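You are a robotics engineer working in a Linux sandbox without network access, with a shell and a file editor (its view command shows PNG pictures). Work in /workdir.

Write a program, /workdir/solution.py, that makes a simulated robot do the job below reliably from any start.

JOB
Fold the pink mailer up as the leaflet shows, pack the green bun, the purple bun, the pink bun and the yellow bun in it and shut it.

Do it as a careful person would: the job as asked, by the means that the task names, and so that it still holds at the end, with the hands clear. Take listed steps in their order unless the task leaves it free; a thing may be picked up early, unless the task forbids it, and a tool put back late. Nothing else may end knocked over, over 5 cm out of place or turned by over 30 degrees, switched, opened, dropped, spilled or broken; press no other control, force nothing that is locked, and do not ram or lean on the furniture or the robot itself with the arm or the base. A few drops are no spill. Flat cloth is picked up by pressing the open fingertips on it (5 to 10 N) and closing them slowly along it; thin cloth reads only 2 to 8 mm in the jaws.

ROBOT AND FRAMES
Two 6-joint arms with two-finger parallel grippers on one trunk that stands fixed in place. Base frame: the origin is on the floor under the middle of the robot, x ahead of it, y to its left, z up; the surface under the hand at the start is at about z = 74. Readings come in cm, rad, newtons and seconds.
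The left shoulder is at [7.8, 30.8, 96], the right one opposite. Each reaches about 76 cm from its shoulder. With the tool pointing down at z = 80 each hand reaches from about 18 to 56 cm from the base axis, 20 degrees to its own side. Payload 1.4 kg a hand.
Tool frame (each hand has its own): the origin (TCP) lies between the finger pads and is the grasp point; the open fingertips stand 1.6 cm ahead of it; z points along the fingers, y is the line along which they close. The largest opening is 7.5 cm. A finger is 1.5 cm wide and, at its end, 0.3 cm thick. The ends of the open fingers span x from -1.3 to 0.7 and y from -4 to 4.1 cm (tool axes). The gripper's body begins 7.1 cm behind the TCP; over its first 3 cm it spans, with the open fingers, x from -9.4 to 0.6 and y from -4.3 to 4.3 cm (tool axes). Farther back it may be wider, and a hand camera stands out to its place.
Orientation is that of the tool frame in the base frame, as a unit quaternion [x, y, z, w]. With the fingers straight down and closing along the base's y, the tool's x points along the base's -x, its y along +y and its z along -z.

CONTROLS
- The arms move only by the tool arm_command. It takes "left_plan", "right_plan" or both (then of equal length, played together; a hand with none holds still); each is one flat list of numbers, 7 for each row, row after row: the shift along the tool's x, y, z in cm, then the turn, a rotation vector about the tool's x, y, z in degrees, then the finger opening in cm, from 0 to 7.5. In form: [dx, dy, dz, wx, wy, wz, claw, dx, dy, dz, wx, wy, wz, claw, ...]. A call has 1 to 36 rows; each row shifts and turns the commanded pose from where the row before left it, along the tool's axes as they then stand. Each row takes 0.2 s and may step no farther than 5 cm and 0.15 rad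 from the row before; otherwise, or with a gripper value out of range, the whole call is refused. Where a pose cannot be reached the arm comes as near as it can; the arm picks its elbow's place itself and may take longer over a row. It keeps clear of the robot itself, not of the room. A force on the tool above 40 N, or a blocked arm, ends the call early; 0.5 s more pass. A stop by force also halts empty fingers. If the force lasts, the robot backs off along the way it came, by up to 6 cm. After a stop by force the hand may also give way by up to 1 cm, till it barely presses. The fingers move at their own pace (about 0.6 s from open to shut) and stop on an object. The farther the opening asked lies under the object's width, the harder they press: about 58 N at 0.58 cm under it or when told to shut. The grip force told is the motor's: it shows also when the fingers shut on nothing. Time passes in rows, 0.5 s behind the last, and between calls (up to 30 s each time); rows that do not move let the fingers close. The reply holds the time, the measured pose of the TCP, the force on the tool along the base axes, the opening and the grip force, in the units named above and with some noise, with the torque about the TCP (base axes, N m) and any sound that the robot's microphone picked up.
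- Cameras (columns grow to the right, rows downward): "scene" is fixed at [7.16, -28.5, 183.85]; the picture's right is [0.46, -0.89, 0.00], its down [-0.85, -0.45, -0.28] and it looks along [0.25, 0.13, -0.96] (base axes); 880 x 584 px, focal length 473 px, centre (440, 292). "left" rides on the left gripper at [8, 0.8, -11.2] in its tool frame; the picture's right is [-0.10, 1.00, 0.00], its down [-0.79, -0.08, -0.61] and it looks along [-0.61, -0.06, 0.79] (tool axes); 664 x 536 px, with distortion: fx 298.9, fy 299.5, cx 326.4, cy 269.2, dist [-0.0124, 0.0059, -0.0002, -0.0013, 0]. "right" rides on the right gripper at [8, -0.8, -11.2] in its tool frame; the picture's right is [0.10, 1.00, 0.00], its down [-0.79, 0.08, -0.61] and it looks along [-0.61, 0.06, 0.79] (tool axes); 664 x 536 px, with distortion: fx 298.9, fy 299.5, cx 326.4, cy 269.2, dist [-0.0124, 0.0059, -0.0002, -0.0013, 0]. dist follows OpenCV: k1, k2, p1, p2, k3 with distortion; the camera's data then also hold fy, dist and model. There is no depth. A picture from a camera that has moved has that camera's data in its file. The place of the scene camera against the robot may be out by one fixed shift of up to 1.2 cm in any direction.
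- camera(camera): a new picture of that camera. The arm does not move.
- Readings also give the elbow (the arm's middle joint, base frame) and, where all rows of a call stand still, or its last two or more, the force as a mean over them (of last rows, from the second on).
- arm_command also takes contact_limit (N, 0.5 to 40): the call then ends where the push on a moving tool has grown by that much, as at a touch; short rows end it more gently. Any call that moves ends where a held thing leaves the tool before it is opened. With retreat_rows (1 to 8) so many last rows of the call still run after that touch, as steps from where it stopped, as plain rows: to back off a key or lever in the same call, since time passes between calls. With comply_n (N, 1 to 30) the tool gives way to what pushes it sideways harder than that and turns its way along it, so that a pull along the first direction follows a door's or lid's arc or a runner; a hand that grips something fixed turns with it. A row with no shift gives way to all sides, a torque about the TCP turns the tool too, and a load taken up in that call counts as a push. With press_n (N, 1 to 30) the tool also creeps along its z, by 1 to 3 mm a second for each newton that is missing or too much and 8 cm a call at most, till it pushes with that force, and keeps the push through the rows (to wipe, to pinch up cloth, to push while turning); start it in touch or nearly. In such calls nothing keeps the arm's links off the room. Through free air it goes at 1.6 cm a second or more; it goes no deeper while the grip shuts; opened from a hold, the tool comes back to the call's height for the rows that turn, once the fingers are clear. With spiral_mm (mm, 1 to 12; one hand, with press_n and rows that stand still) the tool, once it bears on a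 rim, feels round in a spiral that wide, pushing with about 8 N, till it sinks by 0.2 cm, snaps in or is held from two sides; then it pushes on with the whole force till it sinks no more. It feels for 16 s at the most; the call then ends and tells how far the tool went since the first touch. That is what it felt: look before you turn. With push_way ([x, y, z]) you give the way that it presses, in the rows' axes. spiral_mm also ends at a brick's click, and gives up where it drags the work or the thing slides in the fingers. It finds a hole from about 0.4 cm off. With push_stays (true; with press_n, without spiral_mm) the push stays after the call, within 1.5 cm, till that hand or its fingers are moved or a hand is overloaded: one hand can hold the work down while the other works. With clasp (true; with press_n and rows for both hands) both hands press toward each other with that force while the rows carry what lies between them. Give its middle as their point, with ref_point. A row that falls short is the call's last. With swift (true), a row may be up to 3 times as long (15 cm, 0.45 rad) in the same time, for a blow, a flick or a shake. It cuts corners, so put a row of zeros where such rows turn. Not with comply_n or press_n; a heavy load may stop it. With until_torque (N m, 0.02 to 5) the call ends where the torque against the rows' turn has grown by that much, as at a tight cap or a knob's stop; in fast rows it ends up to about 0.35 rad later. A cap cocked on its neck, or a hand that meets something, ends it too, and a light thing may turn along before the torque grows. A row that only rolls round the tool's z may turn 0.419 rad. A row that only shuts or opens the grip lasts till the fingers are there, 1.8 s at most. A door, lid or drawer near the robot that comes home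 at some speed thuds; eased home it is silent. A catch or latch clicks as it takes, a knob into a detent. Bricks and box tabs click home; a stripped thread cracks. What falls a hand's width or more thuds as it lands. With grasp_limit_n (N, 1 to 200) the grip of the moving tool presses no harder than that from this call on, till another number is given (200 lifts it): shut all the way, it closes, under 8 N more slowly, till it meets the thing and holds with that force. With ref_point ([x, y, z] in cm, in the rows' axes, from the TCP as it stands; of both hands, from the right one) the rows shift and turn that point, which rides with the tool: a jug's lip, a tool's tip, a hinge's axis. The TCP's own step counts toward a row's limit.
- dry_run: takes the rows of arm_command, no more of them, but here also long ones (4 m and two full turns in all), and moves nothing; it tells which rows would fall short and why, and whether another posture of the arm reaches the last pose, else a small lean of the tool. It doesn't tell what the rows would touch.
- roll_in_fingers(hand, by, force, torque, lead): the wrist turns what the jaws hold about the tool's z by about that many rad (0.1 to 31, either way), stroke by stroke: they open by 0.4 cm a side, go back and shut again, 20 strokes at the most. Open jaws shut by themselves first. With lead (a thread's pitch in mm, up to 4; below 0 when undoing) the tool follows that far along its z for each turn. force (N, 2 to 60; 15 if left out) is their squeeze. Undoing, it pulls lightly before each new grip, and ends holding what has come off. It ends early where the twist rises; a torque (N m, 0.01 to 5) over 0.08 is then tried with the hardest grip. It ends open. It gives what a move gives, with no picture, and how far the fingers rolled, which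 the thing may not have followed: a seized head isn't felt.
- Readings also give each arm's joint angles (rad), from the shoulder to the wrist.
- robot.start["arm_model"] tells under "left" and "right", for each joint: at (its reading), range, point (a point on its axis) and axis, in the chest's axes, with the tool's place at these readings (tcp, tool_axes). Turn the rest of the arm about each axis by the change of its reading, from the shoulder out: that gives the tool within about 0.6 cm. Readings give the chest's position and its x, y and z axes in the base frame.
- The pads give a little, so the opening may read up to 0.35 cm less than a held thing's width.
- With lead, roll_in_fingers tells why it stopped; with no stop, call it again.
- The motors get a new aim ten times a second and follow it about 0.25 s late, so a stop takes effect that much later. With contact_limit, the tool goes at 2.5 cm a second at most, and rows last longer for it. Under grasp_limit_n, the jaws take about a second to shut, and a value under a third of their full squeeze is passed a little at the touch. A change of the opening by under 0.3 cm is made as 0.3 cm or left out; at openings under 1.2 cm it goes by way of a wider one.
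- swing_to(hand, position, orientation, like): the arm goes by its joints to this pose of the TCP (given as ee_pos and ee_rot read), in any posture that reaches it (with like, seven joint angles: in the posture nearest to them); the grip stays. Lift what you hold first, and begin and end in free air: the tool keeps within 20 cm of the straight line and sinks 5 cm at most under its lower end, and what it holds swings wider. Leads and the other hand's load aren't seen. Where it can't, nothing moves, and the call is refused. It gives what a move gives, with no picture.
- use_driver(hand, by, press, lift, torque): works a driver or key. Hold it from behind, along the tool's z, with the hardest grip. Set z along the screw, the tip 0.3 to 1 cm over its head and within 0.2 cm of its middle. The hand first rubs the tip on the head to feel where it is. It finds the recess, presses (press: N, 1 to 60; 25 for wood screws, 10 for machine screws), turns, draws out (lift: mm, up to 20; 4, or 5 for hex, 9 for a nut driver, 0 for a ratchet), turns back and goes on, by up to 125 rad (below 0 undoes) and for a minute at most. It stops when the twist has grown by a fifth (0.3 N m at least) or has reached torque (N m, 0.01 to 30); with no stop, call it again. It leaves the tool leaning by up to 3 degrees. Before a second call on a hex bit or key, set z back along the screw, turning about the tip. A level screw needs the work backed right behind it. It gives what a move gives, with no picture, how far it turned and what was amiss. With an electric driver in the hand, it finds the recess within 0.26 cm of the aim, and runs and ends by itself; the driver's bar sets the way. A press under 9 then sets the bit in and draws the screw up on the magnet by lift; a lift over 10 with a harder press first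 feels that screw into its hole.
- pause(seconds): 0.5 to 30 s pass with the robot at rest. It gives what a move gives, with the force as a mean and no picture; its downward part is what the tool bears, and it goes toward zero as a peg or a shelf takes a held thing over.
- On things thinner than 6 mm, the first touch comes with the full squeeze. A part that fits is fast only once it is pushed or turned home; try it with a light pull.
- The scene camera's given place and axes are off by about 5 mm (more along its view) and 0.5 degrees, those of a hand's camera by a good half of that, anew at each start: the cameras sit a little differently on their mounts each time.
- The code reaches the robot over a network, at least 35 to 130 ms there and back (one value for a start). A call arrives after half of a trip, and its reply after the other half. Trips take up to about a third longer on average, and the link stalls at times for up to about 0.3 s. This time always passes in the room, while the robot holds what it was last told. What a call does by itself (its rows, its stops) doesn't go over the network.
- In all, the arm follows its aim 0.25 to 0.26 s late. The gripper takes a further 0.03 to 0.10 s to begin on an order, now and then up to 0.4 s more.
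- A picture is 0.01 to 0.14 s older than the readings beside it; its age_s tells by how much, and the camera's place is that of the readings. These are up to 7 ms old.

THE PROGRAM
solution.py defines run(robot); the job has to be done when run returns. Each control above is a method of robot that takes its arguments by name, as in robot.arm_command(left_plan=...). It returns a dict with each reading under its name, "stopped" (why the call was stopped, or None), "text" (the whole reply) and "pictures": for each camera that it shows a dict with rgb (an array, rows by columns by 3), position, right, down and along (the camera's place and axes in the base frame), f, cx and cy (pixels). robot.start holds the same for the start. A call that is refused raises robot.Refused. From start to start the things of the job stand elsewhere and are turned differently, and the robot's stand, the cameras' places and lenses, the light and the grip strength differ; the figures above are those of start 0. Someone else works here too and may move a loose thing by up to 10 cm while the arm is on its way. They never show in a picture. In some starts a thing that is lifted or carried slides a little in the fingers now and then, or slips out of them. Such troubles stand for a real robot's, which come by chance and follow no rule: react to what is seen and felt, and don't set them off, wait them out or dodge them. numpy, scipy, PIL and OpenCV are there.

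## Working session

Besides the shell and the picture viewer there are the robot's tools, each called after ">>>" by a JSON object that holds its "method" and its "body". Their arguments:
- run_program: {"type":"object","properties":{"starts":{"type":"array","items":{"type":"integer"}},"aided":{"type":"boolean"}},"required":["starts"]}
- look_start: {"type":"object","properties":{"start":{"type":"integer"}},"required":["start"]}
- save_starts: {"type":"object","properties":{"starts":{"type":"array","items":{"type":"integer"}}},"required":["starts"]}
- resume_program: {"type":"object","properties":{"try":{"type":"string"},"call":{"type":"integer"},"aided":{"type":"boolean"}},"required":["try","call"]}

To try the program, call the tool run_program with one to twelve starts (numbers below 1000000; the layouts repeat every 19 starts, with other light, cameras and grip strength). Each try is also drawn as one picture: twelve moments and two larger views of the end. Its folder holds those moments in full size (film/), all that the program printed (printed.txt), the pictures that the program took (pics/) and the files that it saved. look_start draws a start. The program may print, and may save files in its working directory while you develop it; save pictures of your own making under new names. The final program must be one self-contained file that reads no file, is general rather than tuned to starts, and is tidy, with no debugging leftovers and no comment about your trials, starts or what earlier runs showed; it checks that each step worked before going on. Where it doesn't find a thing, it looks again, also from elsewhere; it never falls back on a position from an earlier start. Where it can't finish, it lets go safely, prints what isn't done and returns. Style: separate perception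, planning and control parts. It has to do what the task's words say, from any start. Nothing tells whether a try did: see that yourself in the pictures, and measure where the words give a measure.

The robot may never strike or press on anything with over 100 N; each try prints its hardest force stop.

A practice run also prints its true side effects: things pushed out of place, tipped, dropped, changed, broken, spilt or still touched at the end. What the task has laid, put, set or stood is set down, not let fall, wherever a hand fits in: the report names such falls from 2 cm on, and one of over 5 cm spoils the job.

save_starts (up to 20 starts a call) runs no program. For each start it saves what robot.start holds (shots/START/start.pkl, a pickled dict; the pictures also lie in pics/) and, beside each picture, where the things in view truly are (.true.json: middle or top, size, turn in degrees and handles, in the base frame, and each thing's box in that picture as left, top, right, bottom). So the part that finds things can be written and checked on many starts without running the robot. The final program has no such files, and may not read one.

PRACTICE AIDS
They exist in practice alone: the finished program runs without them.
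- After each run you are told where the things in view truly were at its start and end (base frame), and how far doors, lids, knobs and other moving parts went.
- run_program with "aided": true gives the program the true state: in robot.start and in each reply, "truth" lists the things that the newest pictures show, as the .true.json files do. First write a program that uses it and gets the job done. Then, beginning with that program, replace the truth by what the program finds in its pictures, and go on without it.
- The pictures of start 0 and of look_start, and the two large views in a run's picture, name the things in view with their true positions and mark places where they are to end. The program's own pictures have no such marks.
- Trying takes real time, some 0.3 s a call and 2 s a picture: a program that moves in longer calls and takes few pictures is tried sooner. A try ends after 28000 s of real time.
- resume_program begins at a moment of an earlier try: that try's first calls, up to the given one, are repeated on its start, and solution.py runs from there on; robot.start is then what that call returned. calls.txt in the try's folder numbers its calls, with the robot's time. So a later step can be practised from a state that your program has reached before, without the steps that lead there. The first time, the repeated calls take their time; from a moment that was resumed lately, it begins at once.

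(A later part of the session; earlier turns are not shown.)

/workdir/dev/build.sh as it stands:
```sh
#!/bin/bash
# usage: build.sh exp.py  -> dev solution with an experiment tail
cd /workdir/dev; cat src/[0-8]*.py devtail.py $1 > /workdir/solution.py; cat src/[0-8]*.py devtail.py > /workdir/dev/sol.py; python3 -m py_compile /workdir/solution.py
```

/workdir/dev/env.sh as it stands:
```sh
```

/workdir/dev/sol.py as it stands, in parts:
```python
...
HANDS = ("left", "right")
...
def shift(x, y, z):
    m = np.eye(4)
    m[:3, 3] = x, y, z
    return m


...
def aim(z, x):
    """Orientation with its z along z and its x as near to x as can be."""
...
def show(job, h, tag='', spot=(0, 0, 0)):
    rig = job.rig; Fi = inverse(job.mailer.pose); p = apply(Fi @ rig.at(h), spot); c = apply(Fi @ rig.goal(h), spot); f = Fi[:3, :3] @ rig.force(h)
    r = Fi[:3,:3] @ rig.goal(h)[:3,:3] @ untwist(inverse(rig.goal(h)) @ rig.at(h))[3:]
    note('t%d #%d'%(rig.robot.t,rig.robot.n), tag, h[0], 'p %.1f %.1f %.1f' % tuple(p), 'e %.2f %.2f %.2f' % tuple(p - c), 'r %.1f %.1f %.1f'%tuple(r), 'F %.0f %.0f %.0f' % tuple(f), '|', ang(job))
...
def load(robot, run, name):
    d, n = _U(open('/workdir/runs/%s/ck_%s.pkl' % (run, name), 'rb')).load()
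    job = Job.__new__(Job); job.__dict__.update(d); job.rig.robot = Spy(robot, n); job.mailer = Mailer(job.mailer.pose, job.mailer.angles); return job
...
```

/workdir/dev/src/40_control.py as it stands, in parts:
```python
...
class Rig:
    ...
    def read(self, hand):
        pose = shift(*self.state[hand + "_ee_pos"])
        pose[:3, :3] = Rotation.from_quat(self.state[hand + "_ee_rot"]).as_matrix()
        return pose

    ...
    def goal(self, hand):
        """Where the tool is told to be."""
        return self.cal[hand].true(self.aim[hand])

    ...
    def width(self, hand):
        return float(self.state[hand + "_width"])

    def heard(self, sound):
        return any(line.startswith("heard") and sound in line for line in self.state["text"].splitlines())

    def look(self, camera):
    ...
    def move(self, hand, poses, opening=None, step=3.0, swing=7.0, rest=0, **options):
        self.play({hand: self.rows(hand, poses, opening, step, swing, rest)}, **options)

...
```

```bash
cd /workdir/dev; cat src/35_room.py; cat fake.py; cat fz.py; cat /tmp/k1.py; cat /tmp/f1.py; cat mont.py
```

```text
# ======================================================================== planning: what is in the way

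class Solid:
    """A union of convex parts, each given by its corners."""

    def __init__(self, parts):
        planes = [np.unique(ConvexHull(p).equations.round(5), axis=0) for p in parts]
        self.starts = np.cumsum([0] + [len(p) for p in planes[:-1]])
        self.planes = np.vstack(planes)
        self.corners = np.vstack(parts)

    def distance(self, points):
        """Distance of each point, below 0 inside (a little too small beyond the edges)."""
        heights = self.planes[:, :3] @ points.T + self.planes[:, 3:]
        return np.maximum.reduceat(heights, self.starts, axis=0).min(0)


def _finger():
    """One finger in the tool's frame with its pad at y = 0, from slices (z, least x, thickness)."""
    slices = [(TIP, -1.3, 0.3), (-1.3, -3.6, 0.95), (-3.0, -6.0, 1.7), (-4.2, -9.2, 2.6), (-6.6, -9.9, 2.6)]
    rings = [block((x, 0.65), (0, thick), [z]) for z, x, thick in slices]
    return Solid([np.vstack(pair) for pair in zip(rings, rings[1:])])


FINGER = _finger()
PALM = Solid([block((-9.4, 0.6), (-4.3, 4.3), (-7.1, -9.0)), block((-7.6, -1.2), (-3.2, 3.2), (-9.0, -20.0)),
              block((-9.5, -7.6), (-2, 2), (-9.0, -10.5)), block((-1.2, 8.0), (-1.2, 1.2), (-11.6, -12.6)),
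              apply(shift(8.45, 0, -12) @ turn("y", -38), block((-1.2, 1.2), (-2.0, 2.0), (-1.2, 1.2)))])
PLATE = Solid([block((-12, 16.2), (-43.5, 43.5), (79, 86.3)), block((2, 8), (-3, 3), (86, 190))])
PAD = 0.17


def hand_corners(width):
    finger = FINGER.corners + (0, width / 2 + PAD, 0)
    return np.vstack([PALM.corners, finger, finger * (1, -1, 1)])


def arm_balls(frames):
    """Centres and radii of balls that cover the arm behind the hand."""
    chains = [(1, (0, 0, 0), (0, 0, 26.4), 4.8, 5), (2, (-6, 0, 0), (-6, 0, 24.5), 4.2, 7), (3, (-2, 0, 7.4), (-8, 0, 7.4), 4.0, 3)]
    centres = np.vstack([apply(frames[i], np.linspace(a, b, n)) for i, a, b, _, n in chains])
    return centres, np.concatenate([[radius] * n for *_, radius, n in chains])


def hand_balls(pose, width):
    """Rough cover of the hand, for keeping the two hands apart."""
    y = width / 2 + 1
    balls = np.array([(-0.5, s * (y - 0.6), 0.3, 1.6) for s in (1, -1)] + [(-2, s * y, -2.5, 2.8) for s in (1, -1)]
                     + [(x, s * max(y, 2), -6, 3.3) for s in (1, -1) for x in (-1.7, -7.3)]
                     + [(-4.4, 0, z, 4.0) for z in (-10, -13.5, -17)] + [(3, 0, -11.8, 2.0), (8.2, 0, -11.8, 2.6)])
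    return apply(pose, balls[:, :3]), balls[:, 3]


def gap_to_points(pose, width, points, fingers=True):
    """Least distance from the hand to any of the points; card between the pads doesn't count."""
    local = apply(inverse(pose), points)
    local = local[(np.abs(local - (0, 0, -9)) < (13, 10, 14)).all(1)]
    if not len(local):
        return 3.0
    gap = PALM.distance(local).min()
    local[:, 1] = np.abs(local[:, 1]) - width / 2 - PAD
    local = local[(local[:, 1] > (0.25 if width < 1 else -3)) | (local[:, 2] < -6.6)]
    return min(gap, FINGER.distance(local).min()) if fingers and len(local) else gap


def gap_to_balls(centres, radii, points, sizes=0.0):
    square = (centres ** 2).sum(1)[:, None] + (points ** 2).sum(1) - 2 * centres @ points.T
    if np.isscalar(sizes):
        return float((np.sqrt(np.maximum(square.min(1), 0)) - radii).min()) - sizes
    return float((np.sqrt(np.maximum(square, 0)) - radii[:, None] - sizes).min())


def whole_arm_balls(frames, width):
    return tuple(np.concatenate(pair) for pair in zip(arm_balls(frames), hand_balls(frames[-1], width)))


def joint_margin(q):
    return -90.0 if q is None else float(np.degrees(np.minimum(q - JOINT_LOW, JOINT_HIGH - q).min()))


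class Room:
    """What one arm has to keep clear of: the table, the robot's own stand and other arm, and things given as points."""

    def __init__(self, cal, points, other_arm=None, load=0.0):
        self.cal, self.points, self.other_arm, self.load = cal, points, other_arm, load

    def gaps(self, q, width):
        frames = self.cal.frames(q)
        pose = frames[-1]
        centres, radii = whole_arm_balls(frames, width)
        corners = apply(pose, hand_corners(width))
        gaps = {"table": min(corners[:, 2].min(), (centres[:15, 2] - radii[:15]).min(), pose[2, 3] - 0.6 * self.load) - TABLE,
                "stand": min(PLATE.distance(corners).min(), (PLATE.distance(centres[5:]) - radii[5:]).min()) - 0.5,
                "hand": gap_to_points(pose, width, self.points),
                "arm": gap_to_balls(centres[:15], radii[:15], self.points)}
        if self.load:
            gaps["load"] = gap_to_balls(pose[None, :3, 3], self.load, self.points)
        if self.other_arm is not None:
            gaps["other arm"] = gap_to_balls(centres, radii, *self.other_arm) - 1.0
        return gaps

    def gap(self, q, width):
        return min(self.gaps(q, width).values())

    def _free(self, a, b, width, ends, safe):
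        """The postures and their gaps along a straight joint-space line, or None if it isn't free."""
        span = float(np.abs(b - a) @ (45, 45, 35, 25, 20, 12)) + 1e-9
        way, s = [], 0.0
        while True:
            q = a + (b - a) * s
            gap = self.gap(q, width)
            need = min([safe] + [g - 0.2 + 4 * np.linalg.norm(q - end) for end, g in ends])
            if gap < need:
                return None
            way.append((q, gap))
            if s == 1.0:
                return way
            s = min(1.0, s + float(np.clip(1.5 * gap, 1.0, 4.0)) / span)

    def _detours(self, q):
        pose = self.cal.frames(q)[-1]
        inward = np.r_[0.4 * ((30, 32 * SIDE[self.cal.hand]) - pose[:2, 3]), 14]
        tried = [shift(0, 0, up) @ pose @ shift(0, 0, -back) for up, back in ((5, 0), (11, 0), (20, 0), (0, 2), (0, 5), (0, 10), (3, 3), (8, 8))]
        tried += [shift(*inward) @ pose, shift(-7, 0, 8) @ pose, shift(0, 8 * SIDE[self.cal.hand], 7) @ pose]
        return [self.cal.joints_for(p) for p in tried]

    def route(self, begin, end, width):
        """Postures, each with its gap, along a free way between two postures; None if none is found."""
        for safe in (2.5, 1.4, 0.6):
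            way = self._route(begin, end, width, safe)
            if way is not None:
                return way
        return None

    def _route(self, begin, end, width, safe):
        ends = [(q, self.gap(q, width)) for q in (begin, end)]
        direct = self._free(begin, end, width, ends, safe)
        if direct is not None:
            return direct
        hand, random = self.cal.hand, np.random.default_rng(0)
        nodes = self._detours(begin) + self._detours(end) + self._detours((begin + end) / 2)
        nodes += [self.cal.joints_for(place((x, y * SIDE[hand], 104), aim((0.4, 0, -1), (-1, 0, 0)))) for x, y in ((30, 42), (34, 22))]
        edges = {}
        for _ in range(4):
            nodes = [q for q in nodes if joint_margin(q) > 1 and self.gap(q, width) > 0.4 * safe]
            points = np.array([begin, end] + nodes)
            lengths = np.linalg.norm(points[:, None] - points, axis=2) + 0.05
            while True:
                for (i, j), way in edges.items():
                    lengths[i, j] *= way is not None
                before = dijkstra(lengths, indices=0, return_predecessors=True)[1]
                path = [1]
                while path[-1] > 0:
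                    path.append(before[path[-1]])
                if path[-1] < 0:
                    break
                steps = list(zip(path[:0:-1], path[-2::-1]))
                for i, j in sorted(steps, key=lambda step: step[1] != 1):
                    if (i, j) not in edges:
                        edges[i, j] = self._free(points[i], points[j], width, ends, safe)
                    if edges[i, j] is None:
                        break
                else:
                    return [stop for step in steps for stop in edges[step]]
            nodes += [q + random.normal(0, 0.3, 6) for q in (begin, end, (begin + end) / 2) for _ in range(8)]
        return None


"""Ideal kinematic stand-in for the robot: finds planning failures without the simulator."""
import sys, pickle, types, traceback
import sol
from sol import *
import util
LAY=pickle.load(open('/workdir/dev/layouts.pkl','rb'))
LOG=[]
def fnote(*a): LOG.append(' '.join('%.2f'%x if isinstance(x,float) else str(x) for x in a))
sol.note=fnote; sol.show=lambda *a,**k:None; sol.save=lambda job,name:fnote('==',name,'t %.0f'%job.rig.robot.t); sol.report=lambda *a:None
class Fake:
    Refused=RuntimeError
    def __init__(s,i):
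        s.start=util.start(i%19); s.st=dict(s.start); s.t=0; s.n=0; s.pose={}
        for h in HANDS:
            p=shift(*s.st[h+'_ee_pos']); p[:3,:3]=Rotation.from_quat(s.st[h+'_ee_rot']).as_matrix(); s.pose[h]=p
    def arm_command(s,**k):
        for h in HANDS:
            if h+'_plan' not in k: continue
            R=np.reshape(k[h+'_plan'],(-1,7)); worst=99
            for r in R:
                if np.linalg.norm(r[:3])>5 or (np.linalg.norm(r[3:6])>8.59) or not 0<=r[6]<=7.5: fnote('!! bad row',r)
                s.pose[h]=s.pose[h]@twist(r); worst=min(worst,joint_margin(arm_joints(h,s.pose[h])))
            if worst<2: fnote('!! joint margin',h,worst,[f.name for f in traceback.extract_stack()[-7:-2]])
            s.st[h+'_ee_pos']=s.pose[h][:3,3]; s.st[h+'_ee_rot']=Rotation.from_matrix(s.pose[h][:3,:3]).as_quat(); s.st[h+'_width']=max(R[-1,6],0.2)
        s.t+=0.2*len(R)+0.6; s.n+=1; s.st['stopped']=None; s.st['text']=''; return dict(s.st)
    def pause(s,seconds): s.t+=seconds; return dict(s.st)
def make(i,buns=True):
    job=Job(Fake(i)); box,leaf,edge=LAY[i%19]
    for c in job.rig.cal.values(): c.x[:]=0
    job.mailer=Mailer(box if np.ndim(box)==2 else on_table(*box)); job.world.leaflet=leaflet_dots(leaf); job.world.table_edge=edge
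    if buns:
        for n,t in util.truth(i%19).items():
            if n.endswith(' bun') and 'goal' not in n: job.world.buns[n.split()[0]]=on_table(t['centre'][0],t['centre'][1],t['yaw'])
    job.rig.play({h: job.rig.rows(h, parked(h), 7.5, step=4) for h in HANDS})
    return job
def fobserve(self,cameras,scans=(),**k):
    for n,a in scans:
        if n.endswith('back ear') and max(a)<40: self.mailer=self.mailer.folded({n:13})
    self.rig.robot.pics=getattr(self.rig.robot,'pics',0)+len(cameras)
Hands.observe=fobserve
Rig.look=lambda s,c:None
Rig.touch_down=lambda s,h,p:(s.move(h,p),0.0)[1]
def attempt(i,f,buns=False,verbose=False):
    LOG.clear(); t=time.time(); job=make(i,buns)
    try: f(job); res='ok'
    except Exception as e: res='FAIL '+repr(e)+' '+' '.join(x.name for x in traceback.extract_tb(e.__traceback__)[2:]); 
    low=[l for l in LOG if l.startswith(('!!','no way')) or (l.startswith(('stand','best pose')) and float(l.split()[-1])<0.3)]
    print(i,res,'t %.0f calls %d cpu %.0f'%(job.rig.robot.t,job.rig.robot.n,time.time()-t))
    for l in (LOG if verbose else low): print('    ',l[:230])
    return job
import sys; sys.path.insert(0,'/workdir/dev')
from sol import *
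import itertools
LAY=pickle.load(open('/workdir/dev/layouts.pkl','rb'))
CAL={h:Calibration(h,np.eye(4)) for h in HANDS}
for c in CAL.values(): c.x[:]=0
NEAR=leaflet_dots(on_table(57,2,0))
def face(m,name,pt,ang,flip):
    z=np.array([cosd(ang),sind(ang),0]); return m.frame(name)@place((pt[0],pt[1],0.15),aim(z,np.cross((0,0,flip),z)))
def ear_grasp(m,side,wall,psi,R=9.4,Y=15.7):
    s=SIDE[side]; e=1 if wall=='back' else -1
    z=np.array([-e*sind(psi),-s*cosd(psi),0]); return m.frame(side+' '+wall+' ear')@place((e*R,s*Y,0.15),aim(z,(-e,0,0)))
def ev(h,m,pose,w=0.0,other=None,leaf=NEAR,held=True):
    q=CAL[h].joints_for(pose)
    if q is None: return {'j':-9,'jn':0}
    d=m.dots()
    if held: d=d[(apply(inverse(pose),d)[:,2]<-0.5)]
    ob=None if other is None or CAL[OTHER[h]].joints_for(other[0]) is None else whole_arm_balls(CAL[OTHER[h]].frames(CAL[OTHER[h]].joints_for(other[0])),other[1])
    g=Room(CAL[h],np.vstack([d,leaf]),ob).gaps(q,w); mj=np.degrees(np.minimum(q-JOINT_LOW,JOINT_HIGH-q))
    g['j']=mj.min()/10; g['jn']=mj.argmin()+1
    md=m.dots(); g['cardplate']=PLATE.distance(md).min(); L=apply(inverse(on_table(57,2,0)@turn('y',LEAFLET_LEAN)),md); g['cardleaf']=(-L[:,0]).min() if leaf is NEAR else 9
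    return g
def worst(es):
    o={}
    for e in es:
        for k,v in e.items():
            if k!='jn' and v<o.get(k,99):
                o[k]=v
                if k=='j': o['jn']=e['jn']
    return o
def score(o): return min(v+(0.5 if k=='hand' else 0) for k,v in o.items() if k!='jn')
def fmt(o): return ' '.join('%s %.1f'%(k+(str(o['jn']) if k=='j' else ''),v) for k,v in o.items() if k!='jn' and v<2.9)
def best(tag,gen,*params,top=3):
    res=[]
    for p in itertools.product(*params):
        o=worst([ev(*a) for a in gen(*p)]); res.append((score(o),p,fmt(o)))
    res.sort(key=lambda r:-r[0])
    for r in res[:top]: print(tag,'%.1f'%r[0],r[1],r[2])
def tipped(pose,a):
    h=shift(5.15,0,0); return pose@h@turn('y',a)@inverse(h)
from fake import *
def f(job):
    job.raise_walls()
    g=job.steady('right'); job.fold_ear(g,'back'); job.stand_by('left'); job.fold_ear(g,'front')
for i in map(int,sys.argv[1:]): attempt(i,f,verbose=len(sys.argv)==2)
from fz import *
def held(g,m): return ('right',m,g.pose(m))
for ear in (-14,-22,-30):
  for peak in (152,160):
    def gen(x,y,yaw,sl,hi):
        g=ear_grip('right','back',sl,hi)
        m=Mailer(on_table(x,y,yaw),{'left back ear':24})
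        return [held(g,m.folded({'back':a,g.panel:e})) for a,e in ((60,0),(90,0),(120,0),(peak,ear))]
    best('back %d ear %d'%(peak,ear),gen,(34,37,40),(-6,0,6),(-5,5,15),(38,),(4.25,4.7),top=3)
for ear in (-14,-22,-30):
  for peak in (130,145):
    def gen(x,y,yaw,sl,hi):
        g=ear_grip('right','front',sl,hi)
        m=Mailer(on_table(x,y,yaw),{'back':82,'right back ear':24})
        return [held(g,m.folded({'front':a,g.panel:e})) for a,e in ((55,0),(100,0),(120,ear*0.6),(peak,ear))]
    best('front %d ear %d'%(peak,ear),gen,(34,38),(-6,0,8),(-10,0,10,20),(34,40),(4.25,),top=3)
import sys, cv2, numpy as np
# usage: mont.py out cols scale files...
out,cols,sc=sys.argv[1],int(sys.argv[2]),float(sys.argv[3]); fs=sys.argv[4:]
ims=[]
for f in fs:
    crop=None
    if ':' in f: f,c=f.split(':'); crop=list(map(int,c.split(',')))
    im=cv2.imread(f)
    if crop: im=im[crop[1]:crop[3],crop[0]:crop[2]]
    im=cv2.resize(im,None,fx=sc,fy=sc,interpolation=cv2.INTER_AREA if sc<1 else cv2.INTER_CUBIC)
    im=(255*(im/255.)**0.75).astype(np.uint8)
    cv2.putText(im,f.split('/')[-1][:-4],(3,14),0,0.5,(0,255,255),1); ims.append(im)
h=max(i.shape[0] for i in ims); w=max(i.shape[1] for i in ims)
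W=np.zeros((h*((len(ims)+cols-1)//cols),w*cols,3),np.uint8)
for k,i in enumerate(ims): W[(k//cols)*h:(k//cols)*h+i.shape[0],(k%cols)*w:(k%cols)*w+i.shape[1]]=i
cv2.imwrite('/workdir/pics/'+out+'.png',W)
```

```bash
cd /workdir; d=runs/041_start10; grep -v '^cal' $d/log.txt | cut -c1-250; ls $d $d/pics
```

```text
t407 #224 see r 39.98 2.35 -5.5 moved [ 0.13 -0.04  0.09] share 0.51/111 f=89 b=88 lfe=93 lbe=87 rfe=90 rbe=90 ro=91 rt=89 ri=91 | (41.4 2.2 -6) bw=87.9 fw=89.7 rbe=89.4 rfe=89.4 riw=87.9 rlw=1.4 row=89.6 rwt=91.4
t411 #226 pinch 0.24 r p -5.3 -9.3 5.1 e 0.00 -0.04 0.04 r 0.3 0.1 0.4 F -0 -1 1 | (41.4 2.2 -6) bw=87.9 fw=89.6 rbe=89.4 rfe=89.4 riw=88.0 rlw=1.4 row=89.5 rwt=91.3
t412 #227 led w 0.24 r p -5.3 -9.3 5.1 e 0.04 -0.01 0.04 r 0.2 0.5 0.3 F 1 -1 5 | (41.4 2.2 -5 tilt1) bw=88.0 fw=89.6 rbe=89.4 rfe=89.4 riw=88.0 rlw=1.4 row=89.5 rwt=91.3
stand [39.98  2.35 -5.53] [39.98  2.35 -5.53] 1.50
t413 #228 led w 0.24 r p -5.3 -9.3 5.1 e -0.01 0.01 -0.04 r 0.5 0.4 0.3 F 1 -0 1 | (41.4 2.2 -6 tilt1) bw=88.0 fw=89.6 rbe=89.4 rfe=89.4 riw=88.0 rlw=1.4 row=89.5 rwt=91.3
t414 #229 led w 0.24 r p -5.4 -9.3 5.0 e -0.05 -0.02 0.44 r 0.3 0.4 0.3 F -1 -2 11 | (41.4 2.2 -6 tilt1) bw=88.0 fw=89.6 rbe=89.4 rfe=89.4 riw=88.0 rlw=1.4 row=89.5 rwt=91.3
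t415 #230 led w 0.24 r p -3.3 -9.4 8.0 e -0.09 -0.09 -0.03 r -0.1 -0.3 -0.1 F -2 -1 -0 | (41.7 2.1 -6 tilt16) bw=88.0 fw=89.7 rbe=89.4 rfe=89.4 riw=88.0 rlw=1.4 row=89.6 rwt=91.3
t418 #232 see l 41.18 1.60 -6.6 moved [ 1.26 -0.63 -1.05] share 0.46/204 b=12 f=88 b=82 lfe=93 lbe=90 lw=-3 rfe=90 rbe=90 ro=91 rt=89 ri=90 | (41.7 2.2 -6 tilt16) fw=89.7 lwt=0.9 rbe=89.4 rfe=89.4 riw=88.0 rlw=1.4 row=89.6 rwt=91.3
t423 #235 led w 0.24 r p -5.2 -9.2 5.0 e 0.16 0.07 0.47 r 0.4 -0.7 -0.3 F 0 -1 11 | (41.8 2.1 -6 tilt2) fw=89.5 lfe=91.0 liw=6.9 low=12.9 lwt=7.7 rbe=89.4 rfe=89.4 riw=88.5 row=89.5 rwt=90.8
t423 #235 under l p -4.1 25.1 3.8 e -0.06 0.14 -0.31 r 0.3 -0.5 -0.2 F 0 2 -1 | (41.8 2.1 -6 tilt2) fw=89.5 lfe=91.0 liw=6.9 low=12.9 lwt=7.7 rbe=89.4 rfe=89.4 riw=88.5 row=89.5 rwt=90.8
t427 #237 upright l p -1.8 14.1 11.2 e -0.27 -0.04 -0.26 r 0.2 -0.2 -0.3 F 1 1 -1 | (41.9 2.1 -7 tilt1) lfe=91.0 liw=5.5 low=89.2 lwt=6.3 rbe=89.4 rfe=89.4 riw=88.6 row=89.5 rwt=90.8
t430 #239 see l 40.39 2.55 -6.4 moved [ 0.39  0.24 -0.89] share 0.57/147 f=91 b=88 lfe=91 lbe=86 lo=43 lt=4 li=4 rfe=90 rbe=90 ro=91 rt=89 ri=91 | (41.9 2.1 -7 tilt1) fw=88.3 liw=1.4 low=41.4 lwt=1.4 rbe=89.4 rfe=89.4 riw=88.6 rlw=1.3 row=89.5 rwt=90
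t431 #240 led w 0.24 r p -5.3 -9.3 5.1 e -0.02 0.03 0.03 r 0.4 -0.5 0.1 F -1 -1 -1 | (41.9 2.4 -7 tilt1) fw=88.3 liw=1.4 low=41.3 lwt=1.4 rbe=89.4 rfe=89.4 riw=88.6 rlw=1.3 row=89.5 rwt=90.8
stand [40.39  2.55 -6.41] [39.39 -1.45  2.59] 0.95
t433 #241 led w 0.24 r p -5.1 -8.8 5.1 e 0.25 0.55 -0.07 r 0.8 -0.2 -0.2 F 0 3 5 | (40.9 -0.8 2 tilt1) bw=88.3 fw=88.3 liw=1.4 lwt=1.4 rbe=89.4 rfe=89.4 riw=88.6 rlw=1.3 row=89.5 rwt=90.8
t434 #242 led w 0.24 r p -5.1 -8.8 5.0 e 0.18 0.49 0.44 r 0.8 -0.2 -0.0 F -0 3 16 | (40.9 -0.8 2 tilt1) bw=88.3 fw=88.3 liw=1.4 lwt=1.3 rbe=89.4 rfe=89.4 riw=88.6 rlw=1.3 row=89.5 rwt=90.8
t435 #244 see l 39.40 -0.70 2.5 moved [ 0.05  0.75 -0.07] share 0.60/136 f=92 b=88 lfe=91 lbe=85 lo=41 lt=3 li=3 rfe=90 rbe=90 ro=91 rt=89 ri=91 | (40.9 -0.8 2 tilt1) fw=88.3 lfe=91.0 liw=1.4 low=41.3 lwt=1.3 rbe=89.4 rfe=89.4 riw=88.6 row=89.5 rwt=9
t445 #246 rolled w 2.58 l p -1.2 11.8 3.4 e 0.34 0.02 0.50 r 0.5 -1.6 0.3 F -6 3 18 | (41.0 -0.9 2) lbe=90.0 lfe=90.3 liw=62.9 low=90.4 lwt=96.8 rbe=89.4 rfe=89.4 riw=88.6 row=89.5 rwt=90.8
t448 #247 squeezed w 0.85 l p -1.2 12.6 3.1 e 0.30 0.05 0.23 r 0.1 -1.3 0.4 F -1 -0 6 | (41.0 -1.0 2) lbe=89.5 lfe=89.5 liw=111.2 low=90.0 lwt=68.8 rbe=89.4 rfe=89.4 riw=88.6 row=89.5 rwt=90.8
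t449 #248 eased w 1.26 l p -1.5 12.5 2.6 e -0.01 -0.04 0.03 r 0.1 -0.7 0.2 F 1 0 1 | (41.0 -1.0 2) lbe=89.5 lfe=89.5 liw=108.6 low=89.8 lwt=69.6 rbe=89.4 rfe=89.4 riw=88.6 row=89.5 rwt=90.8
t452 #250 see l 39.48 -0.90 2.3 moved [ 0.07 -0.2  -0.19] share 0.72/159 f=89 b=88 lfe=92 lbe=85 lo=91 lt=81 li=105 rfe=90 rbe=89 ro=90 rt=89 ri=91 | (41.0 -1.0 2) fw=87.8 lfe=89.5 liw=108.4 low=89.8 lwt=69.6 rbe=89.4 rfe=89.4 riw=88.6 row=89.5 rwt=9
t456 #253 pressed False l p -0.2 12.3 8.2 e -0.11 0.05 0.47 r 0.3 -0.3 -0.1 F -5 1 17 | (41.0 -1.0 2) lbe=89.5 lfe=89.5 liw=107.7 low=89.8 lwt=70.0 rfe=89.4 riw=88.6 row=89.5 rwt=90.8
best pose left 0 1.50
t459 #257 see ls 39.38 -0.77 2.3 moved [-0.1   0.13 -0.  ] share 0.52/409 f=91 b=88 lfe=90 lbe=82 lo=84 lt=90 li=90 rfe=90 rbe=89 ro=90 rt=90 ri=91 | (41.0 -1.0 2) bw=88.3 fw=87.8 rbe=89.4 rfe=89.4 riw=88.6 rlw=1.3 row=89.5 rwt=90.7
== checkpoint tray call 257 t 459.90 (41.0 -1.0 2) bw=88.3 fw=87.8 rbe=89.4 rfe=89.4 riw=88.6 rlw=1.3 row=89.5 rwt=90.7
runs/041_start10:
calls.txt
ck_tray.pkl
film
film.png
fit_224_right.jpg
fit_232_left.jpg
fit_239_left.jpg
fit_244_left.jpg
fit_250_left.jpg
fit_257_left.jpg
fit_257_scene.jpg
log.txt
obs_224.pkl
obs_232.pkl
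obs_239.pkl
obs_244.pkl
obs_250.pkl
obs_257.pkl
pics
printed.txt
solution.py

runs/041_start10/pics:
274_scene.json
274_scene.png
276_right.json
276_right.png
284_left.json
284_left.png
289_left.json
289_left.png
292_left.json
292_left.png
297_left.json
297_left.png
303_left.json
303_left.png
310_left.json
310_left.png
311_scene.json
311_scene.png
```

```bash
cd /workdir; grep -v '^cal' runs/040_start10/log.txt | cut -c1-250 | tail -22; cd dev; . env.sh; cat > x1.py <<'EOF'
def resync(job, robot, n):
    rig=job.rig; rig.state=robot.start; rig.robot.n=n
    for h in HANDS: rig.aim[h]=rig.read(h); rig.opening[h]=0.0 if rig.width(h)<1.0 else min(7.5,rig.width(h))
@guarded
def run(robot):
    job=load(robot,'041_start10','tray'); rig=job.rig; resync(job,robot,247); h='left'
    rig.look(h)
    home=rig.goal(h)
    for lim in (12,5,2,1):
        rig.move(h,home,0.0,rest=5,holding=False,grasp_limit_n=lim)
        show(job,h,'lim %d w %.2f g %.1f %s'%(lim,rig.width(h),rig.state['left_grasp_force'],rig.heard('click')))
    for dz in (-0.2,-0.4,-0.6,0,-0.6):
        rig.move(h,shift(0,0,dz)@home,0.0,step=0.2,rest=2,holding=False)
        show(job,h,'dz %.1f w %.2f g %.1f %s'%(dz,rig.width(h),rig.state['left_grasp_force'],rig.heard('click')))
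EOF
./build.sh x1.py
```

```text
t390 #208 open w 2.45 g 0.0 r p -5.4 -12.4 10.1 e -0.13 0.12 -0.06 r 0.0 0.1 0.3 F 0 0 -0 | (41.4 2.2 -6) lbe=90.8 lfe=91.0 lwt=0.9 rbe=89.4 rfe=89.5 riw=104.3 row=89.7 rwt=74.8
t390 #209 see r 39.87 2.40 -5.4 moved [-0.08 -0.02  0.02] share 0.69/179 f=90 b=85 lfe=90 lbe=87 rfe=97 rbe=87 ro=92 rt=75 ri=105 | (41.4 2.2 -6) lbe=90.8 lfe=91.0 lwt=0.9 rbe=89.4 rfe=89.5 riw=104.3 row=89.7 rwt=74.8
t393 #211 press 6.7 w 0.00 g 40.8 r p -0.0 -12.2 8.6 e 0.14 0.06 0.17 r -0.1 -0.0 -0.1 F 0 0 -1 | (41.4 2.2 -6) lbe=90.9 lfe=91.0 lwt=0.9 rbe=89.4 rfe=89.5 riw=103.9 rlw=1.4 row=89.7 rwt=75.2
  !! call 212 ['heard: click']
t394 #212 press 6.4 w 0.00 g 40.5 r p -0.0 -12.2 8.4 e 0.14 0.06 0.28 r -0.2 -0.0 0.0 F -1 0 6 | (41.4 2.2 -6) lbe=90.8 lfe=91.0 lwt=0.9 rbe=89.4 rfe=89.5 riw=97.9 rlw=1.4 row=89.6 rwt=81.4
t395 #213 press 6.1 w 0.00 g 40.8 r p -0.0 -12.2 8.2 e 0.14 0.15 0.39 r 0.1 -0.3 0.1 F -3 0 10 | (41.4 2.2 -6) lbe=90.8 lfe=91.0 lwt=0.9 rbe=90.0 rfe=90.0 riw=88.2 rlw=1.4 row=90.4 rwt=91.2
t396 #214 press 5.8 w 0.00 g 41.0 r p -0.0 -12.2 8.1 e 0.13 0.11 0.59 r 0.0 -0.2 0.2 F -5 -1 17 | (41.4 2.2 -6) lbe=90.8 lfe=91.0 lwt=0.9 rbe=90.0 rfe=90.0 riw=87.3 rlw=1.4 row=90.4 rwt=92.0
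t397 #215 press 5.5 w 0.00 g 40.8 r p -0.0 -12.2 8.0 e 0.17 0.08 0.80 r -0.1 -0.4 0.3 F -6 -2 22 | (41.4 2.2 -6) lbe=90.8 lfe=91.0 lwt=0.9 rbe=90.0 rfe=90.0 riw=86.9 rlw=1.4 row=90.4 rwt=92.5
t398 #216 off w 0.00 g 41.4 r p -0.3 -12.4 10.5 e -0.08 -0.14 -0.26 r -0.2 0.1 0.3 F 1 0 0 | (41.4 2.2 -6) lbe=90.9 lfe=91.0 lwt=0.9 rbe=89.4 rfe=89.4 riw=87.9 rlw=1.4 row=89.5 rwt=91.4
== checkpoint seat call 216 t 398.40 (41.4 2.2 -6) lbe=90.9 lfe=91.0 lwt=0.9 rbe=89.4 rfe=89.4 riw=87.9 rlw=1.4 row=89.5 rwt=91.4
best pose right 0 1.50
best pose left 0 1.50
t405 #222 see lrs 39.86 2.39 -5.6 moved [-0.02 -0.01 -0.24] share 0.65/802 f=92 b=88 lfe=93 lbe=87 rfe=96 rbe=84 ro=86 rt=75 ri=104 | (41.4 2.2 -6) lbe=86.9 lfe=91.1 lwt=0.9 riw=87.9 rlw=1.4 row=89.6 rwt=91.4
t405 #222  r p -11.2 -22.4 26.8 e 0.07 0.07 -0.21 r -0.1 -0.5 0.0 F 0 1 -0 | (41.4 2.2 -6) lbe=86.9 lfe=91.1 lwt=0.9 riw=87.9 rlw=1.4 row=89.6 rwt=91.4
== checkpoint end1 call 222 t 405.60 (41.4 2.2 -6) lbe=86.9 lfe=91.1 lwt=0.9 riw=87.9 rlw=1.4 row=89.6 rwt=91.4
```

>>> {"method": "resume_program", "body": {"try": "041_start10", "call": 247, "aided": true}}

```text
start 10: the program ran to its end; ended at 463 s after 10 calls; force stops 0; side effects: bun mailer front is still touched; bun mailer left side is still touched; bun mailer left inner is still touched; picture: runs/042_start10/film.png
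truly, at the start (base frame, cm): pink mailer middle [41.0, 1.7, 74.1], turned -106.0 degrees; green bun middle [75.7, 27.8, 76.0], turned 62.0 degrees; pink mailer inside top [41.4, 1.6, 74.3], turned -106.0 degrees; purple bun middle [49.6, 37.4, 76.0], turned -148.0 degrees; pink bun middle [64.3, -37.5, 76.0], turned -14.0 degrees; yellow bun middle [57.8, -24.8, 76.0], turned -115.0 degrees; pink mailer right front ear middle [29.1, -10.2, 74.1], turned to -0.0 degrees (shut 90.0, open 0.0); pink mailer right outer wall middle [36.6, -13.7, 74.1], turned to -0.0 degrees (shut 90.0, open 0.0); pink mailer right wall top middle [35.6, -17.0, 74.1], turned to -0.0 degrees (shut 90.0, open 0.0); pink mailer right inner wall middle [34.7, -20.3, 74.1], turned to -0.0 degrees (shut 90.0, open 0.0); pink mailer front wall middle [33.1, 4.0, 74.1], turned to 0.0 degrees (shut 90.0, open 0.0); pink mailer left front ear middle [37.3, 18.1, 74.1], turned to -0.0 degrees (shut 90.0, open 0.0); pink mailer right back ear middle [44.8, -14.7, 74.1], turned to 0.0 degrees (shut 90.0, open 0.0); pink mailer left outer wall middle [45.5, 17.1, 74.1], turned to -0.0 degrees (shut 90.0, open 0.0); pink mailer back wall middle [49.0, -0.6, 74.1], turned to -0.0 degrees (shut 90.0, open 0.0); pink mailer left wall top middle [46.4, 20.4, 74.1], turned to -0.0 degrees (shut 90.0, open 0.0)
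truly, at the end (base frame, cm): pink mailer middle [41.0, -1.0, 74.1], turned -88.0 degrees; green bun middle [75.7, 27.8, 76.0], turned 62.0 degrees; pink mailer inside top [41.4, -1.0, 74.3], turned -88.0 degrees; purple bun middle [49.6, 37.4, 76.0], turned -148.0 degrees; pink bun middle [64.3, -37.5, 76.0], turned -14.0 degrees; yellow bun middle [57.8, -24.8, 76.0], turned -115.0 degrees; pink mailer left outer wall middle [40.5, 11.8, 77.3], turned to 90.3 degrees (shut 90.0, open 0.0); pink mailer left inner wall middle [40.5, 11.2, 77.6], turned to 111.1 degrees (shut 90.0, open 0.0); pink mailer left front ear middle [37.5, 11.4, 77.2], turned to 89.8 degrees (shut 90.0, open 0.0); pink mailer left wall top middle [40.5, 11.5, 80.6], turned to 69.0 degrees (shut 90.0, open 0.0); pink mailer right front ear middle [38.5, -13.6, 77.2], turned to 89.4 degrees (shut 90.0, open 0.0); pink mailer left back ear middle [43.5, 11.6, 77.2], turned to 89.8 degrees (shut 90.0, open 0.0); pink mailer right inner wall middle [41.5, -13.1, 77.4], turned to 88.6 degrees (shut 90.0, open 0.0); pink mailer right wall top middle [41.5, -13.5, 80.4], turned to 90.7 degrees (shut 90.0, open 0.0); pink mailer right outer wall middle [41.5, -13.8, 77.3], turned to 89.5 degrees (shut 90.0, open 0.0); pink mailer front wall middle [35.7, -1.2, 77.3], turned to 87.7 degrees (shut 90.0, open 0.0)
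truly, parts that move: pink mailer right front ear turns from 90 (shut) to 0 (open) degrees: -0 at the start, -0 to 89.4 on the way, 89.4 at the end; pink mailer right outer wall turns from 90 (shut) to 0 (open) degrees: -0 at the start, -0 to 89.6 on the way, 89.5 at the end; pink mailer right wall top turns from 90 (shut) to 0 (open) degrees: -0 at the start, -0 to 91.4 on the way, 90.7 at the end; pink mailer right inner wall turns from 90 (shut) to 0 (open) degrees: -0 at the start, -0 to 88.6 on the way, 88.6 at the end; pink mailer front wall turns from 90 (shut) to 0 (open) degrees: 0 at the start, 0 to 89.7 on the way, 87.7 at the end; pink mailer left front ear turns from 90 (shut) to 0 (open) degrees: -0 at the start, -0 to 91.1 on the way, 89.8 at the end; pink mailer right back ear turns from 90 (shut) to 0 (open) degrees: 0 at the start, 0 to 0 on the way, 0 at the end; pink mailer left outer wall turns from 90 (shut) to 0 (open) degrees: -0 at the start, -0 to 90.4 on the way, 90.3 at the end
```

```bash
cd /workdir; d=$(ls -d runs/* | tail -1); echo $d; grep -v '^cal' $d/log.txt | cut -c1-250
```

```text
runs/042_start10
t450 #249 lim 12 w 0.85 g 36.5 False l p -1.2 12.7 3.0 e 0.00 -0.00 0.00 r -0.0 -0.0 0.0 F -0 -0 6 | (41.0 -1.0 2) fw=87.8 lbe=89.5 lfe=89.5 liw=111.2 low=90.0 lwt=68.8 riw=88.6 row=89.5 rwt=90.8
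t452 #250 lim 5 w 0.85 g 36.2 False l p -1.2 12.7 3.0 e 0.00 -0.00 0.00 r -0.0 -0.0 0.0 F -1 -0 6 | (41.0 -1.0 2) fw=87.8 lbe=89.5 lfe=89.5 liw=111.2 low=90.0 lwt=68.8 riw=88.6 row=89.5 rwt=90.8
t453 #251 lim 2 w 0.85 g 36.0 False l p -1.2 12.7 3.0 e 0.00 -0.00 0.00 r -0.0 -0.0 0.0 F -0 -0 6 | (41.0 -1.0 2) fw=87.8 lbe=89.5 lfe=89.5 liw=111.3 low=90.0 lwt=68.8 riw=88.6 row=89.5 rwt=90.8
t455 #252 lim 1 w 0.85 g 36.1 False l p -1.2 12.7 3.0 e 0.00 -0.01 0.00 r -0.0 -0.0 0.0 F -0 0 5 | (41.0 -1.0 2) fw=87.8 lbe=89.5 lfe=89.5 liw=111.3 low=90.0 lwt=68.8 riw=88.6 row=89.5 rwt=90.8
t456 #253 dz -0.2 w 0.85 g 36.6 False l p -1.3 12.7 3.0 e -0.01 -0.00 0.17 r -0.0 0.1 -0.0 F -1 1 7 | (41.0 -1.0 2) fw=87.8 lbe=89.5 lfe=89.5 liw=111.3 low=90.0 lwt=68.8 riw=88.6 row=89.5 rwt=90.8
t458 #254 dz -0.4 w 0.85 g 36.3 False l p -1.3 12.6 3.0 e -0.03 -0.05 0.32 r -0.0 0.1 -0.0 F -5 2 14 | (41.0 -1.0 2) fw=87.8 lbe=89.6 lfe=89.6 liw=111.2 low=90.0 lwt=68.8 riw=88.6 row=89.5 rwt=90.8
t459 #255 dz -0.6 w 0.85 g 36.6 False l p -1.3 12.6 2.9 e -0.04 -0.03 0.48 r 0.0 0.1 -0.1 F -5 2 19 | (41.0 -1.0 2) fw=87.8 lbe=89.6 lfe=89.6 liw=111.2 low=90.1 lwt=68.8 riw=88.6 row=89.5 rwt=90.8
t460 #256 dz 0.0 w 0.85 g 36.1 False l p -1.2 12.6 3.0 e 0.02 -0.05 -0.03 r -0.0 0.1 -0.0 F -5 2 8 | (41.0 -1.0 2) fw=87.8 lbe=89.6 lfe=89.6 liw=111.2 low=90.1 lwt=68.9 riw=88.6 row=89.5 rwt=90.7
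t462 #257 dz -0.6 w 0.85 g 36.1 False l p -1.3 12.7 2.9 e -0.03 0.01 0.41 r 0.3 0.1 -0.2 F -7 2 26 | (41.0 -1.0 2) fw=87.7 lbe=89.8 lfe=89.8 liw=111.1 low=90.3 lwt=69.0 riw=88.6 row=89.5 rwt=90.7
```

```bash
cd /workdir/dev; . env.sh; cat > x1.py <<'EOF'
def resync(job, robot, n):
    rig=job.rig; rig.state=robot.start; rig.robot.n=n
    for h in HANDS: rig.aim[h]=rig.read(h); rig.opening[h]=0.0 if rig.width(h)<1.0 else min(7.5,rig.width(h))
@guarded
def run(robot):
    job=load(robot,'041_start10','tray'); rig=job.rig; resync(job,robot,247); h='left'
    rig.look(h)
    home=rig.goal(h)
    def sh(t): show(job,h,'%s w %.2f g %.1f %s'%(t,rig.width(h),rig.state['left_grasp_force'],rig.heard('click')))
    rig.move(h,shift(0,0,0.6)@home,1.7,rest=2,holding=False); sh('open')
    for k in range(4):
        rig.move(h,shift(0,0,0.6)@home,0.0,rest=4,holding=False,grasp_limit_n=3); sh('lim')
    for dz in (0.3,0,-0.3,-0.6,0,-0.6):
        rig.move(h,shift(0,0,dz)@home,0.0,step=0.2,rest=2,holding=False); sh('dz %.1f'%dz)
EOF
./build.sh x1.py
```

```text
(no output)
```

>>> {"method": "resume_program", "body": {"try": "041_start10", "call": 247, "aided": true}}

```text
start 10: the program ran to its end; ended at 465 s after 12 calls; force stops 0; side effects: bun mailer front is still touched; bun mailer left side is still touched; bun mailer left inner is still touched; picture: runs/043_start10/film.png
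truly, at the start (base frame, cm): pink mailer middle [41.0, 1.7, 74.1], turned -106.0 degrees; green bun middle [75.7, 27.8, 76.0], turned 62.0 degrees; pink mailer inside top [41.4, 1.6, 74.3], turned -106.0 degrees; purple bun middle [49.6, 37.4, 76.0], turned -148.0 degrees; pink bun middle [64.3, -37.5, 76.0], turned -14.0 degrees; yellow bun middle [57.8, -24.8, 76.0], turned -115.0 degrees; pink mailer right front ear middle [29.1, -10.2, 74.1], turned to -0.0 degrees (shut 90.0, open 0.0); pink mailer right outer wall middle [36.6, -13.7, 74.1], turned to -0.0 degrees (shut 90.0, open 0.0); pink mailer right wall top middle [35.6, -17.0, 74.1], turned to -0.0 degrees (shut 90.0, open 0.0); pink mailer right inner wall middle [34.7, -20.3, 74.1], turned to -0.0 degrees (shut 90.0, open 0.0); pink mailer front wall middle [33.1, 4.0, 74.1], turned to 0.0 degrees (shut 90.0, open 0.0); pink mailer left front ear middle [37.3, 18.1, 74.1], turned to -0.0 degrees (shut 90.0, open 0.0); pink mailer right back ear middle [44.8, -14.7, 74.1], turned to 0.0 degrees (shut 90.0, open 0.0); pink mailer left outer wall middle [45.5, 17.1, 74.1], turned to -0.0 degrees (shut 90.0, open 0.0); pink mailer back wall middle [49.0, -0.6, 74.1], turned to -0.0 degrees (shut 90.0, open 0.0); pink mailer left wall top middle [46.4, 20.4, 74.1], turned to -0.0 degrees (shut 90.0, open 0.0)
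truly, at the end (base frame, cm): pink mailer middle [41.0, -1.0, 74.1], turned -88.0 degrees; green bun middle [75.7, 27.8, 76.0], turned 62.0 degrees; pink mailer inside top [41.4, -1.0, 74.3], turned -88.0 degrees; purple bun middle [49.6, 37.4, 76.0], turned -148.0 degrees; pink bun middle [64.3, -37.5, 76.0], turned -14.0 degrees; yellow bun middle [57.8, -24.8, 76.0], turned -115.0 degrees; pink mailer left front ear middle [37.5, 11.4, 77.2], turned to 89.5 degrees (shut 90.0, open 0.0); pink mailer left outer wall middle [40.4, 11.8, 77.3], turned to 90.0 degrees (shut 90.0, open 0.0); pink mailer left inner wall middle [40.5, 11.2, 77.6], turned to 106.9 degrees (shut 90.0, open 0.0); pink mailer right front ear middle [38.5, -13.6, 77.2], turned to 89.4 degrees (shut 90.0, open 0.0); pink mailer left wall top middle [40.5, 11.5, 80.6], turned to 73.3 degrees (shut 90.0, open 0.0); pink mailer left back ear middle [43.4, 11.7, 77.2], turned to 89.5 degrees (shut 90.0, open 0.0); pink mailer right inner wall middle [41.5, -13.1, 77.4], turned to 88.6 degrees (shut 90.0, open 0.0); pink mailer right wall top middle [41.5, -13.5, 80.4], turned to 90.7 degrees (shut 90.0, open 0.0); pink mailer right outer wall middle [41.5, -13.8, 77.3], turned to 89.5 degrees (shut 90.0, open 0.0); pink mailer front wall middle [35.7, -1.2, 77.3], turned to 87.8 degrees (shut 90.0, open 0.0)
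truly, parts that move: pink mailer right front ear turns from 90 (shut) to 0 (open) degrees: -0 at the start, -0 to 89.4 on the way, 89.4 at the end; pink mailer right outer wall turns from 90 (shut) to 0 (open) degrees: -0 at the start, -0 to 89.5 on the way, 89.5 at the end; pink mailer right wall top turns from 90 (shut) to 0 (open) degrees: -0 at the start, -0 to 90.8 on the way, 90.7 at the end; pink mailer right inner wall turns from 90 (shut) to 0 (open) degrees: -0 at the start, -0 to 88.6 on the way, 88.6 at the end; pink mailer front wall turns from 90 (shut) to 0 (open) degrees: 0 at the start, 0 to 88 on the way, 87.8 at the end; pink mailer left front ear turns from 90 (shut) to 0 (open) degrees: -0 at the start, -0 to 89.5 on the way, 89.5 at the end; pink mailer right back ear turns from 90 (shut) to 0 (open) degrees: 0 at the start, 0 to 89.4 on the way, 89.4 at the end; pink mailer left outer wall turns from 90 (shut) to 0 (open) degrees: -0 at the start, -0 to 90 on the way, 90 at the end
```

```bash
cd /workdir; d=$(ls -d runs/* | tail -1); echo $d; grep -v '^cal' $d/log.txt | cut -c1-250
```

```text
runs/043_start10
t449 #249 open w 1.67 g 0.2 False l p -1.5 12.5 3.3 e -0.29 -0.12 -0.35 r -0.1 0.5 -0.3 F 1 -1 -1 | (41.0 -1.0 2) fw=87.9 lfe=89.5 liw=106.6 low=89.7 lwt=69.6 rfe=89.4 riw=88.6 row=89.5 rwt=90.8
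t451 #250 lim w 1.12 g 2.6 False l p -1.6 12.5 3.4 e -0.34 -0.16 -0.28 r -0.3 0.6 -0.3 F -0 0 -0 | (41.0 -1.0 2) fw=88.0 lfe=89.5 liw=108.3 low=89.8 lwt=69.5 rfe=89.4 riw=88.6 row=89.5 rwt=90.8
t453 #251 lim w 1.12 g 1.9 False l p -1.6 12.5 3.4 e -0.35 -0.15 -0.28 r -0.3 0.6 -0.3 F 0 0 0 | (41.0 -1.0 2) fw=88.0 lfe=89.5 liw=108.3 low=89.8 lwt=69.5 rfe=89.4 riw=88.6 row=89.5 rwt=90.8
t454 #252 lim w 1.09 g 2.6 False l p -1.6 12.5 3.4 e -0.35 -0.15 -0.28 r -0.3 0.6 -0.3 F 0 0 -0 | (41.0 -1.0 2) fw=88.0 lfe=89.5 liw=108.3 low=89.8 lwt=69.5 rfe=89.4 riw=88.6 row=89.5 rwt=90.8
t456 #253 lim w 1.09 g 1.7 False l p -1.6 12.5 3.4 e -0.35 -0.15 -0.28 r -0.3 0.6 -0.3 F -0 0 -0 | (41.0 -1.0 2) fw=88.0 lfe=89.5 liw=108.4 low=89.8 lwt=69.5 rfe=89.4 riw=88.6 row=89.5 rwt=90.8
t457 #254 dz 0.3 w 1.09 g 2.0 False l p -1.6 12.5 3.2 e -0.32 -0.16 -0.17 r -0.2 0.7 -0.3 F -2 1 4 | (41.0 -1.0 2) fw=87.7 lfe=89.5 liw=108.4 low=89.8 lwt=69.5 rfe=89.4 riw=88.6 row=89.5 rwt=90.8
t458 #255 dz 0.0 w 1.09 g 1.6 False l p -1.5 12.6 3.0 e -0.28 -0.10 -0.08 r -0.2 0.6 -0.2 F -1 1 4 | (41.0 -1.0 2) fw=87.7 lfe=89.5 liw=108.6 low=89.8 lwt=69.6 rfe=89.4 riw=88.6 row=89.5 rwt=90.8
t460 #256 dz -0.3 w 0.85 g 34.1 False l p -1.5 12.6 2.5 e -0.21 -0.07 -0.26 r -0.0 0.5 -0.4 F -0 0 4 | (41.0 -1.0 2) fw=87.8 lfe=89.5 liw=106.9 low=90.0 lwt=73.3 rfe=89.4 riw=88.6 row=89.5 rwt=90.7
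t462 #257 dz -0.6 w 0.85 g 34.1 False l p -1.5 12.6 2.4 e -0.24 -0.07 -0.06 r 0.1 0.5 -0.3 F -2 1 13 | (41.0 -1.0 2) fw=87.8 lfe=89.5 liw=106.9 low=90.0 lwt=73.3 rfe=89.4 riw=88.6 row=89.5 rwt=90.7
t463 #258 dz 0.0 w 0.85 g 34.3 False l p -1.4 12.6 2.6 e -0.16 -0.10 -0.46 r -0.2 0.2 -0.3 F 0 -0 -5 | (41.0 -1.0 2) fw=87.8 lfe=89.5 liw=107.0 low=90.0 lwt=73.3 rfe=89.4 riw=88.6 row=89.5 rwt=90.7
t465 #259 dz -0.6 w 0.85 g 34.2 False l p -1.5 12.6 2.4 e -0.21 -0.04 -0.00 r -0.0 0.5 -0.4 F -2 1 7 | (41.0 -1.0 2) fw=87.8 lfe=89.5 liw=106.9 low=90.0 lwt=73.3 rfe=89.4 riw=88.6 row=89.5 rwt=90.7
```

```bash
cd /workdir/dev; . env.sh; cat > x1.py <<'EOF'
def resync(job, robot, n):
    rig=job.rig; rig.state=robot.start; rig.robot.n=n
    for h in HANDS: rig.aim[h]=rig.read(h); rig.opening[h]=0.0 if rig.width(h)<1.0 else min(7.5,rig.width(h))
@guarded
def run(robot):
    job=load(robot,'041_start10','tray'); rig=job.rig; resync(job,robot,247); h='left'
    rig.look(h)
    home=rig.goal(h)
    def sh(t): show(job,h,'%s w %.2f g %.1f %s'%(t,rig.width(h),rig.state['left_grasp_force'],rig.heard('click')))
    rig.move(h,shift(0,0,1.4)@home,1.7,rest=2,holding=False,grasp_limit_n=200); sh('open')
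    rig.move(h,shift(0,0,1.4)@home,0.85,rest=4,holding=False); sh('shut')
    for dz in (0.9,0.4,0,-0.4,-0.7,1.4,0.4,-0.7):
        rig.move(h,shift(0,0,dz)@home,step=0.25,rest=1,holding=False); sh('dz %.1f'%dz)
EOF
./build.sh x1.py
```

```text
(no output)
```

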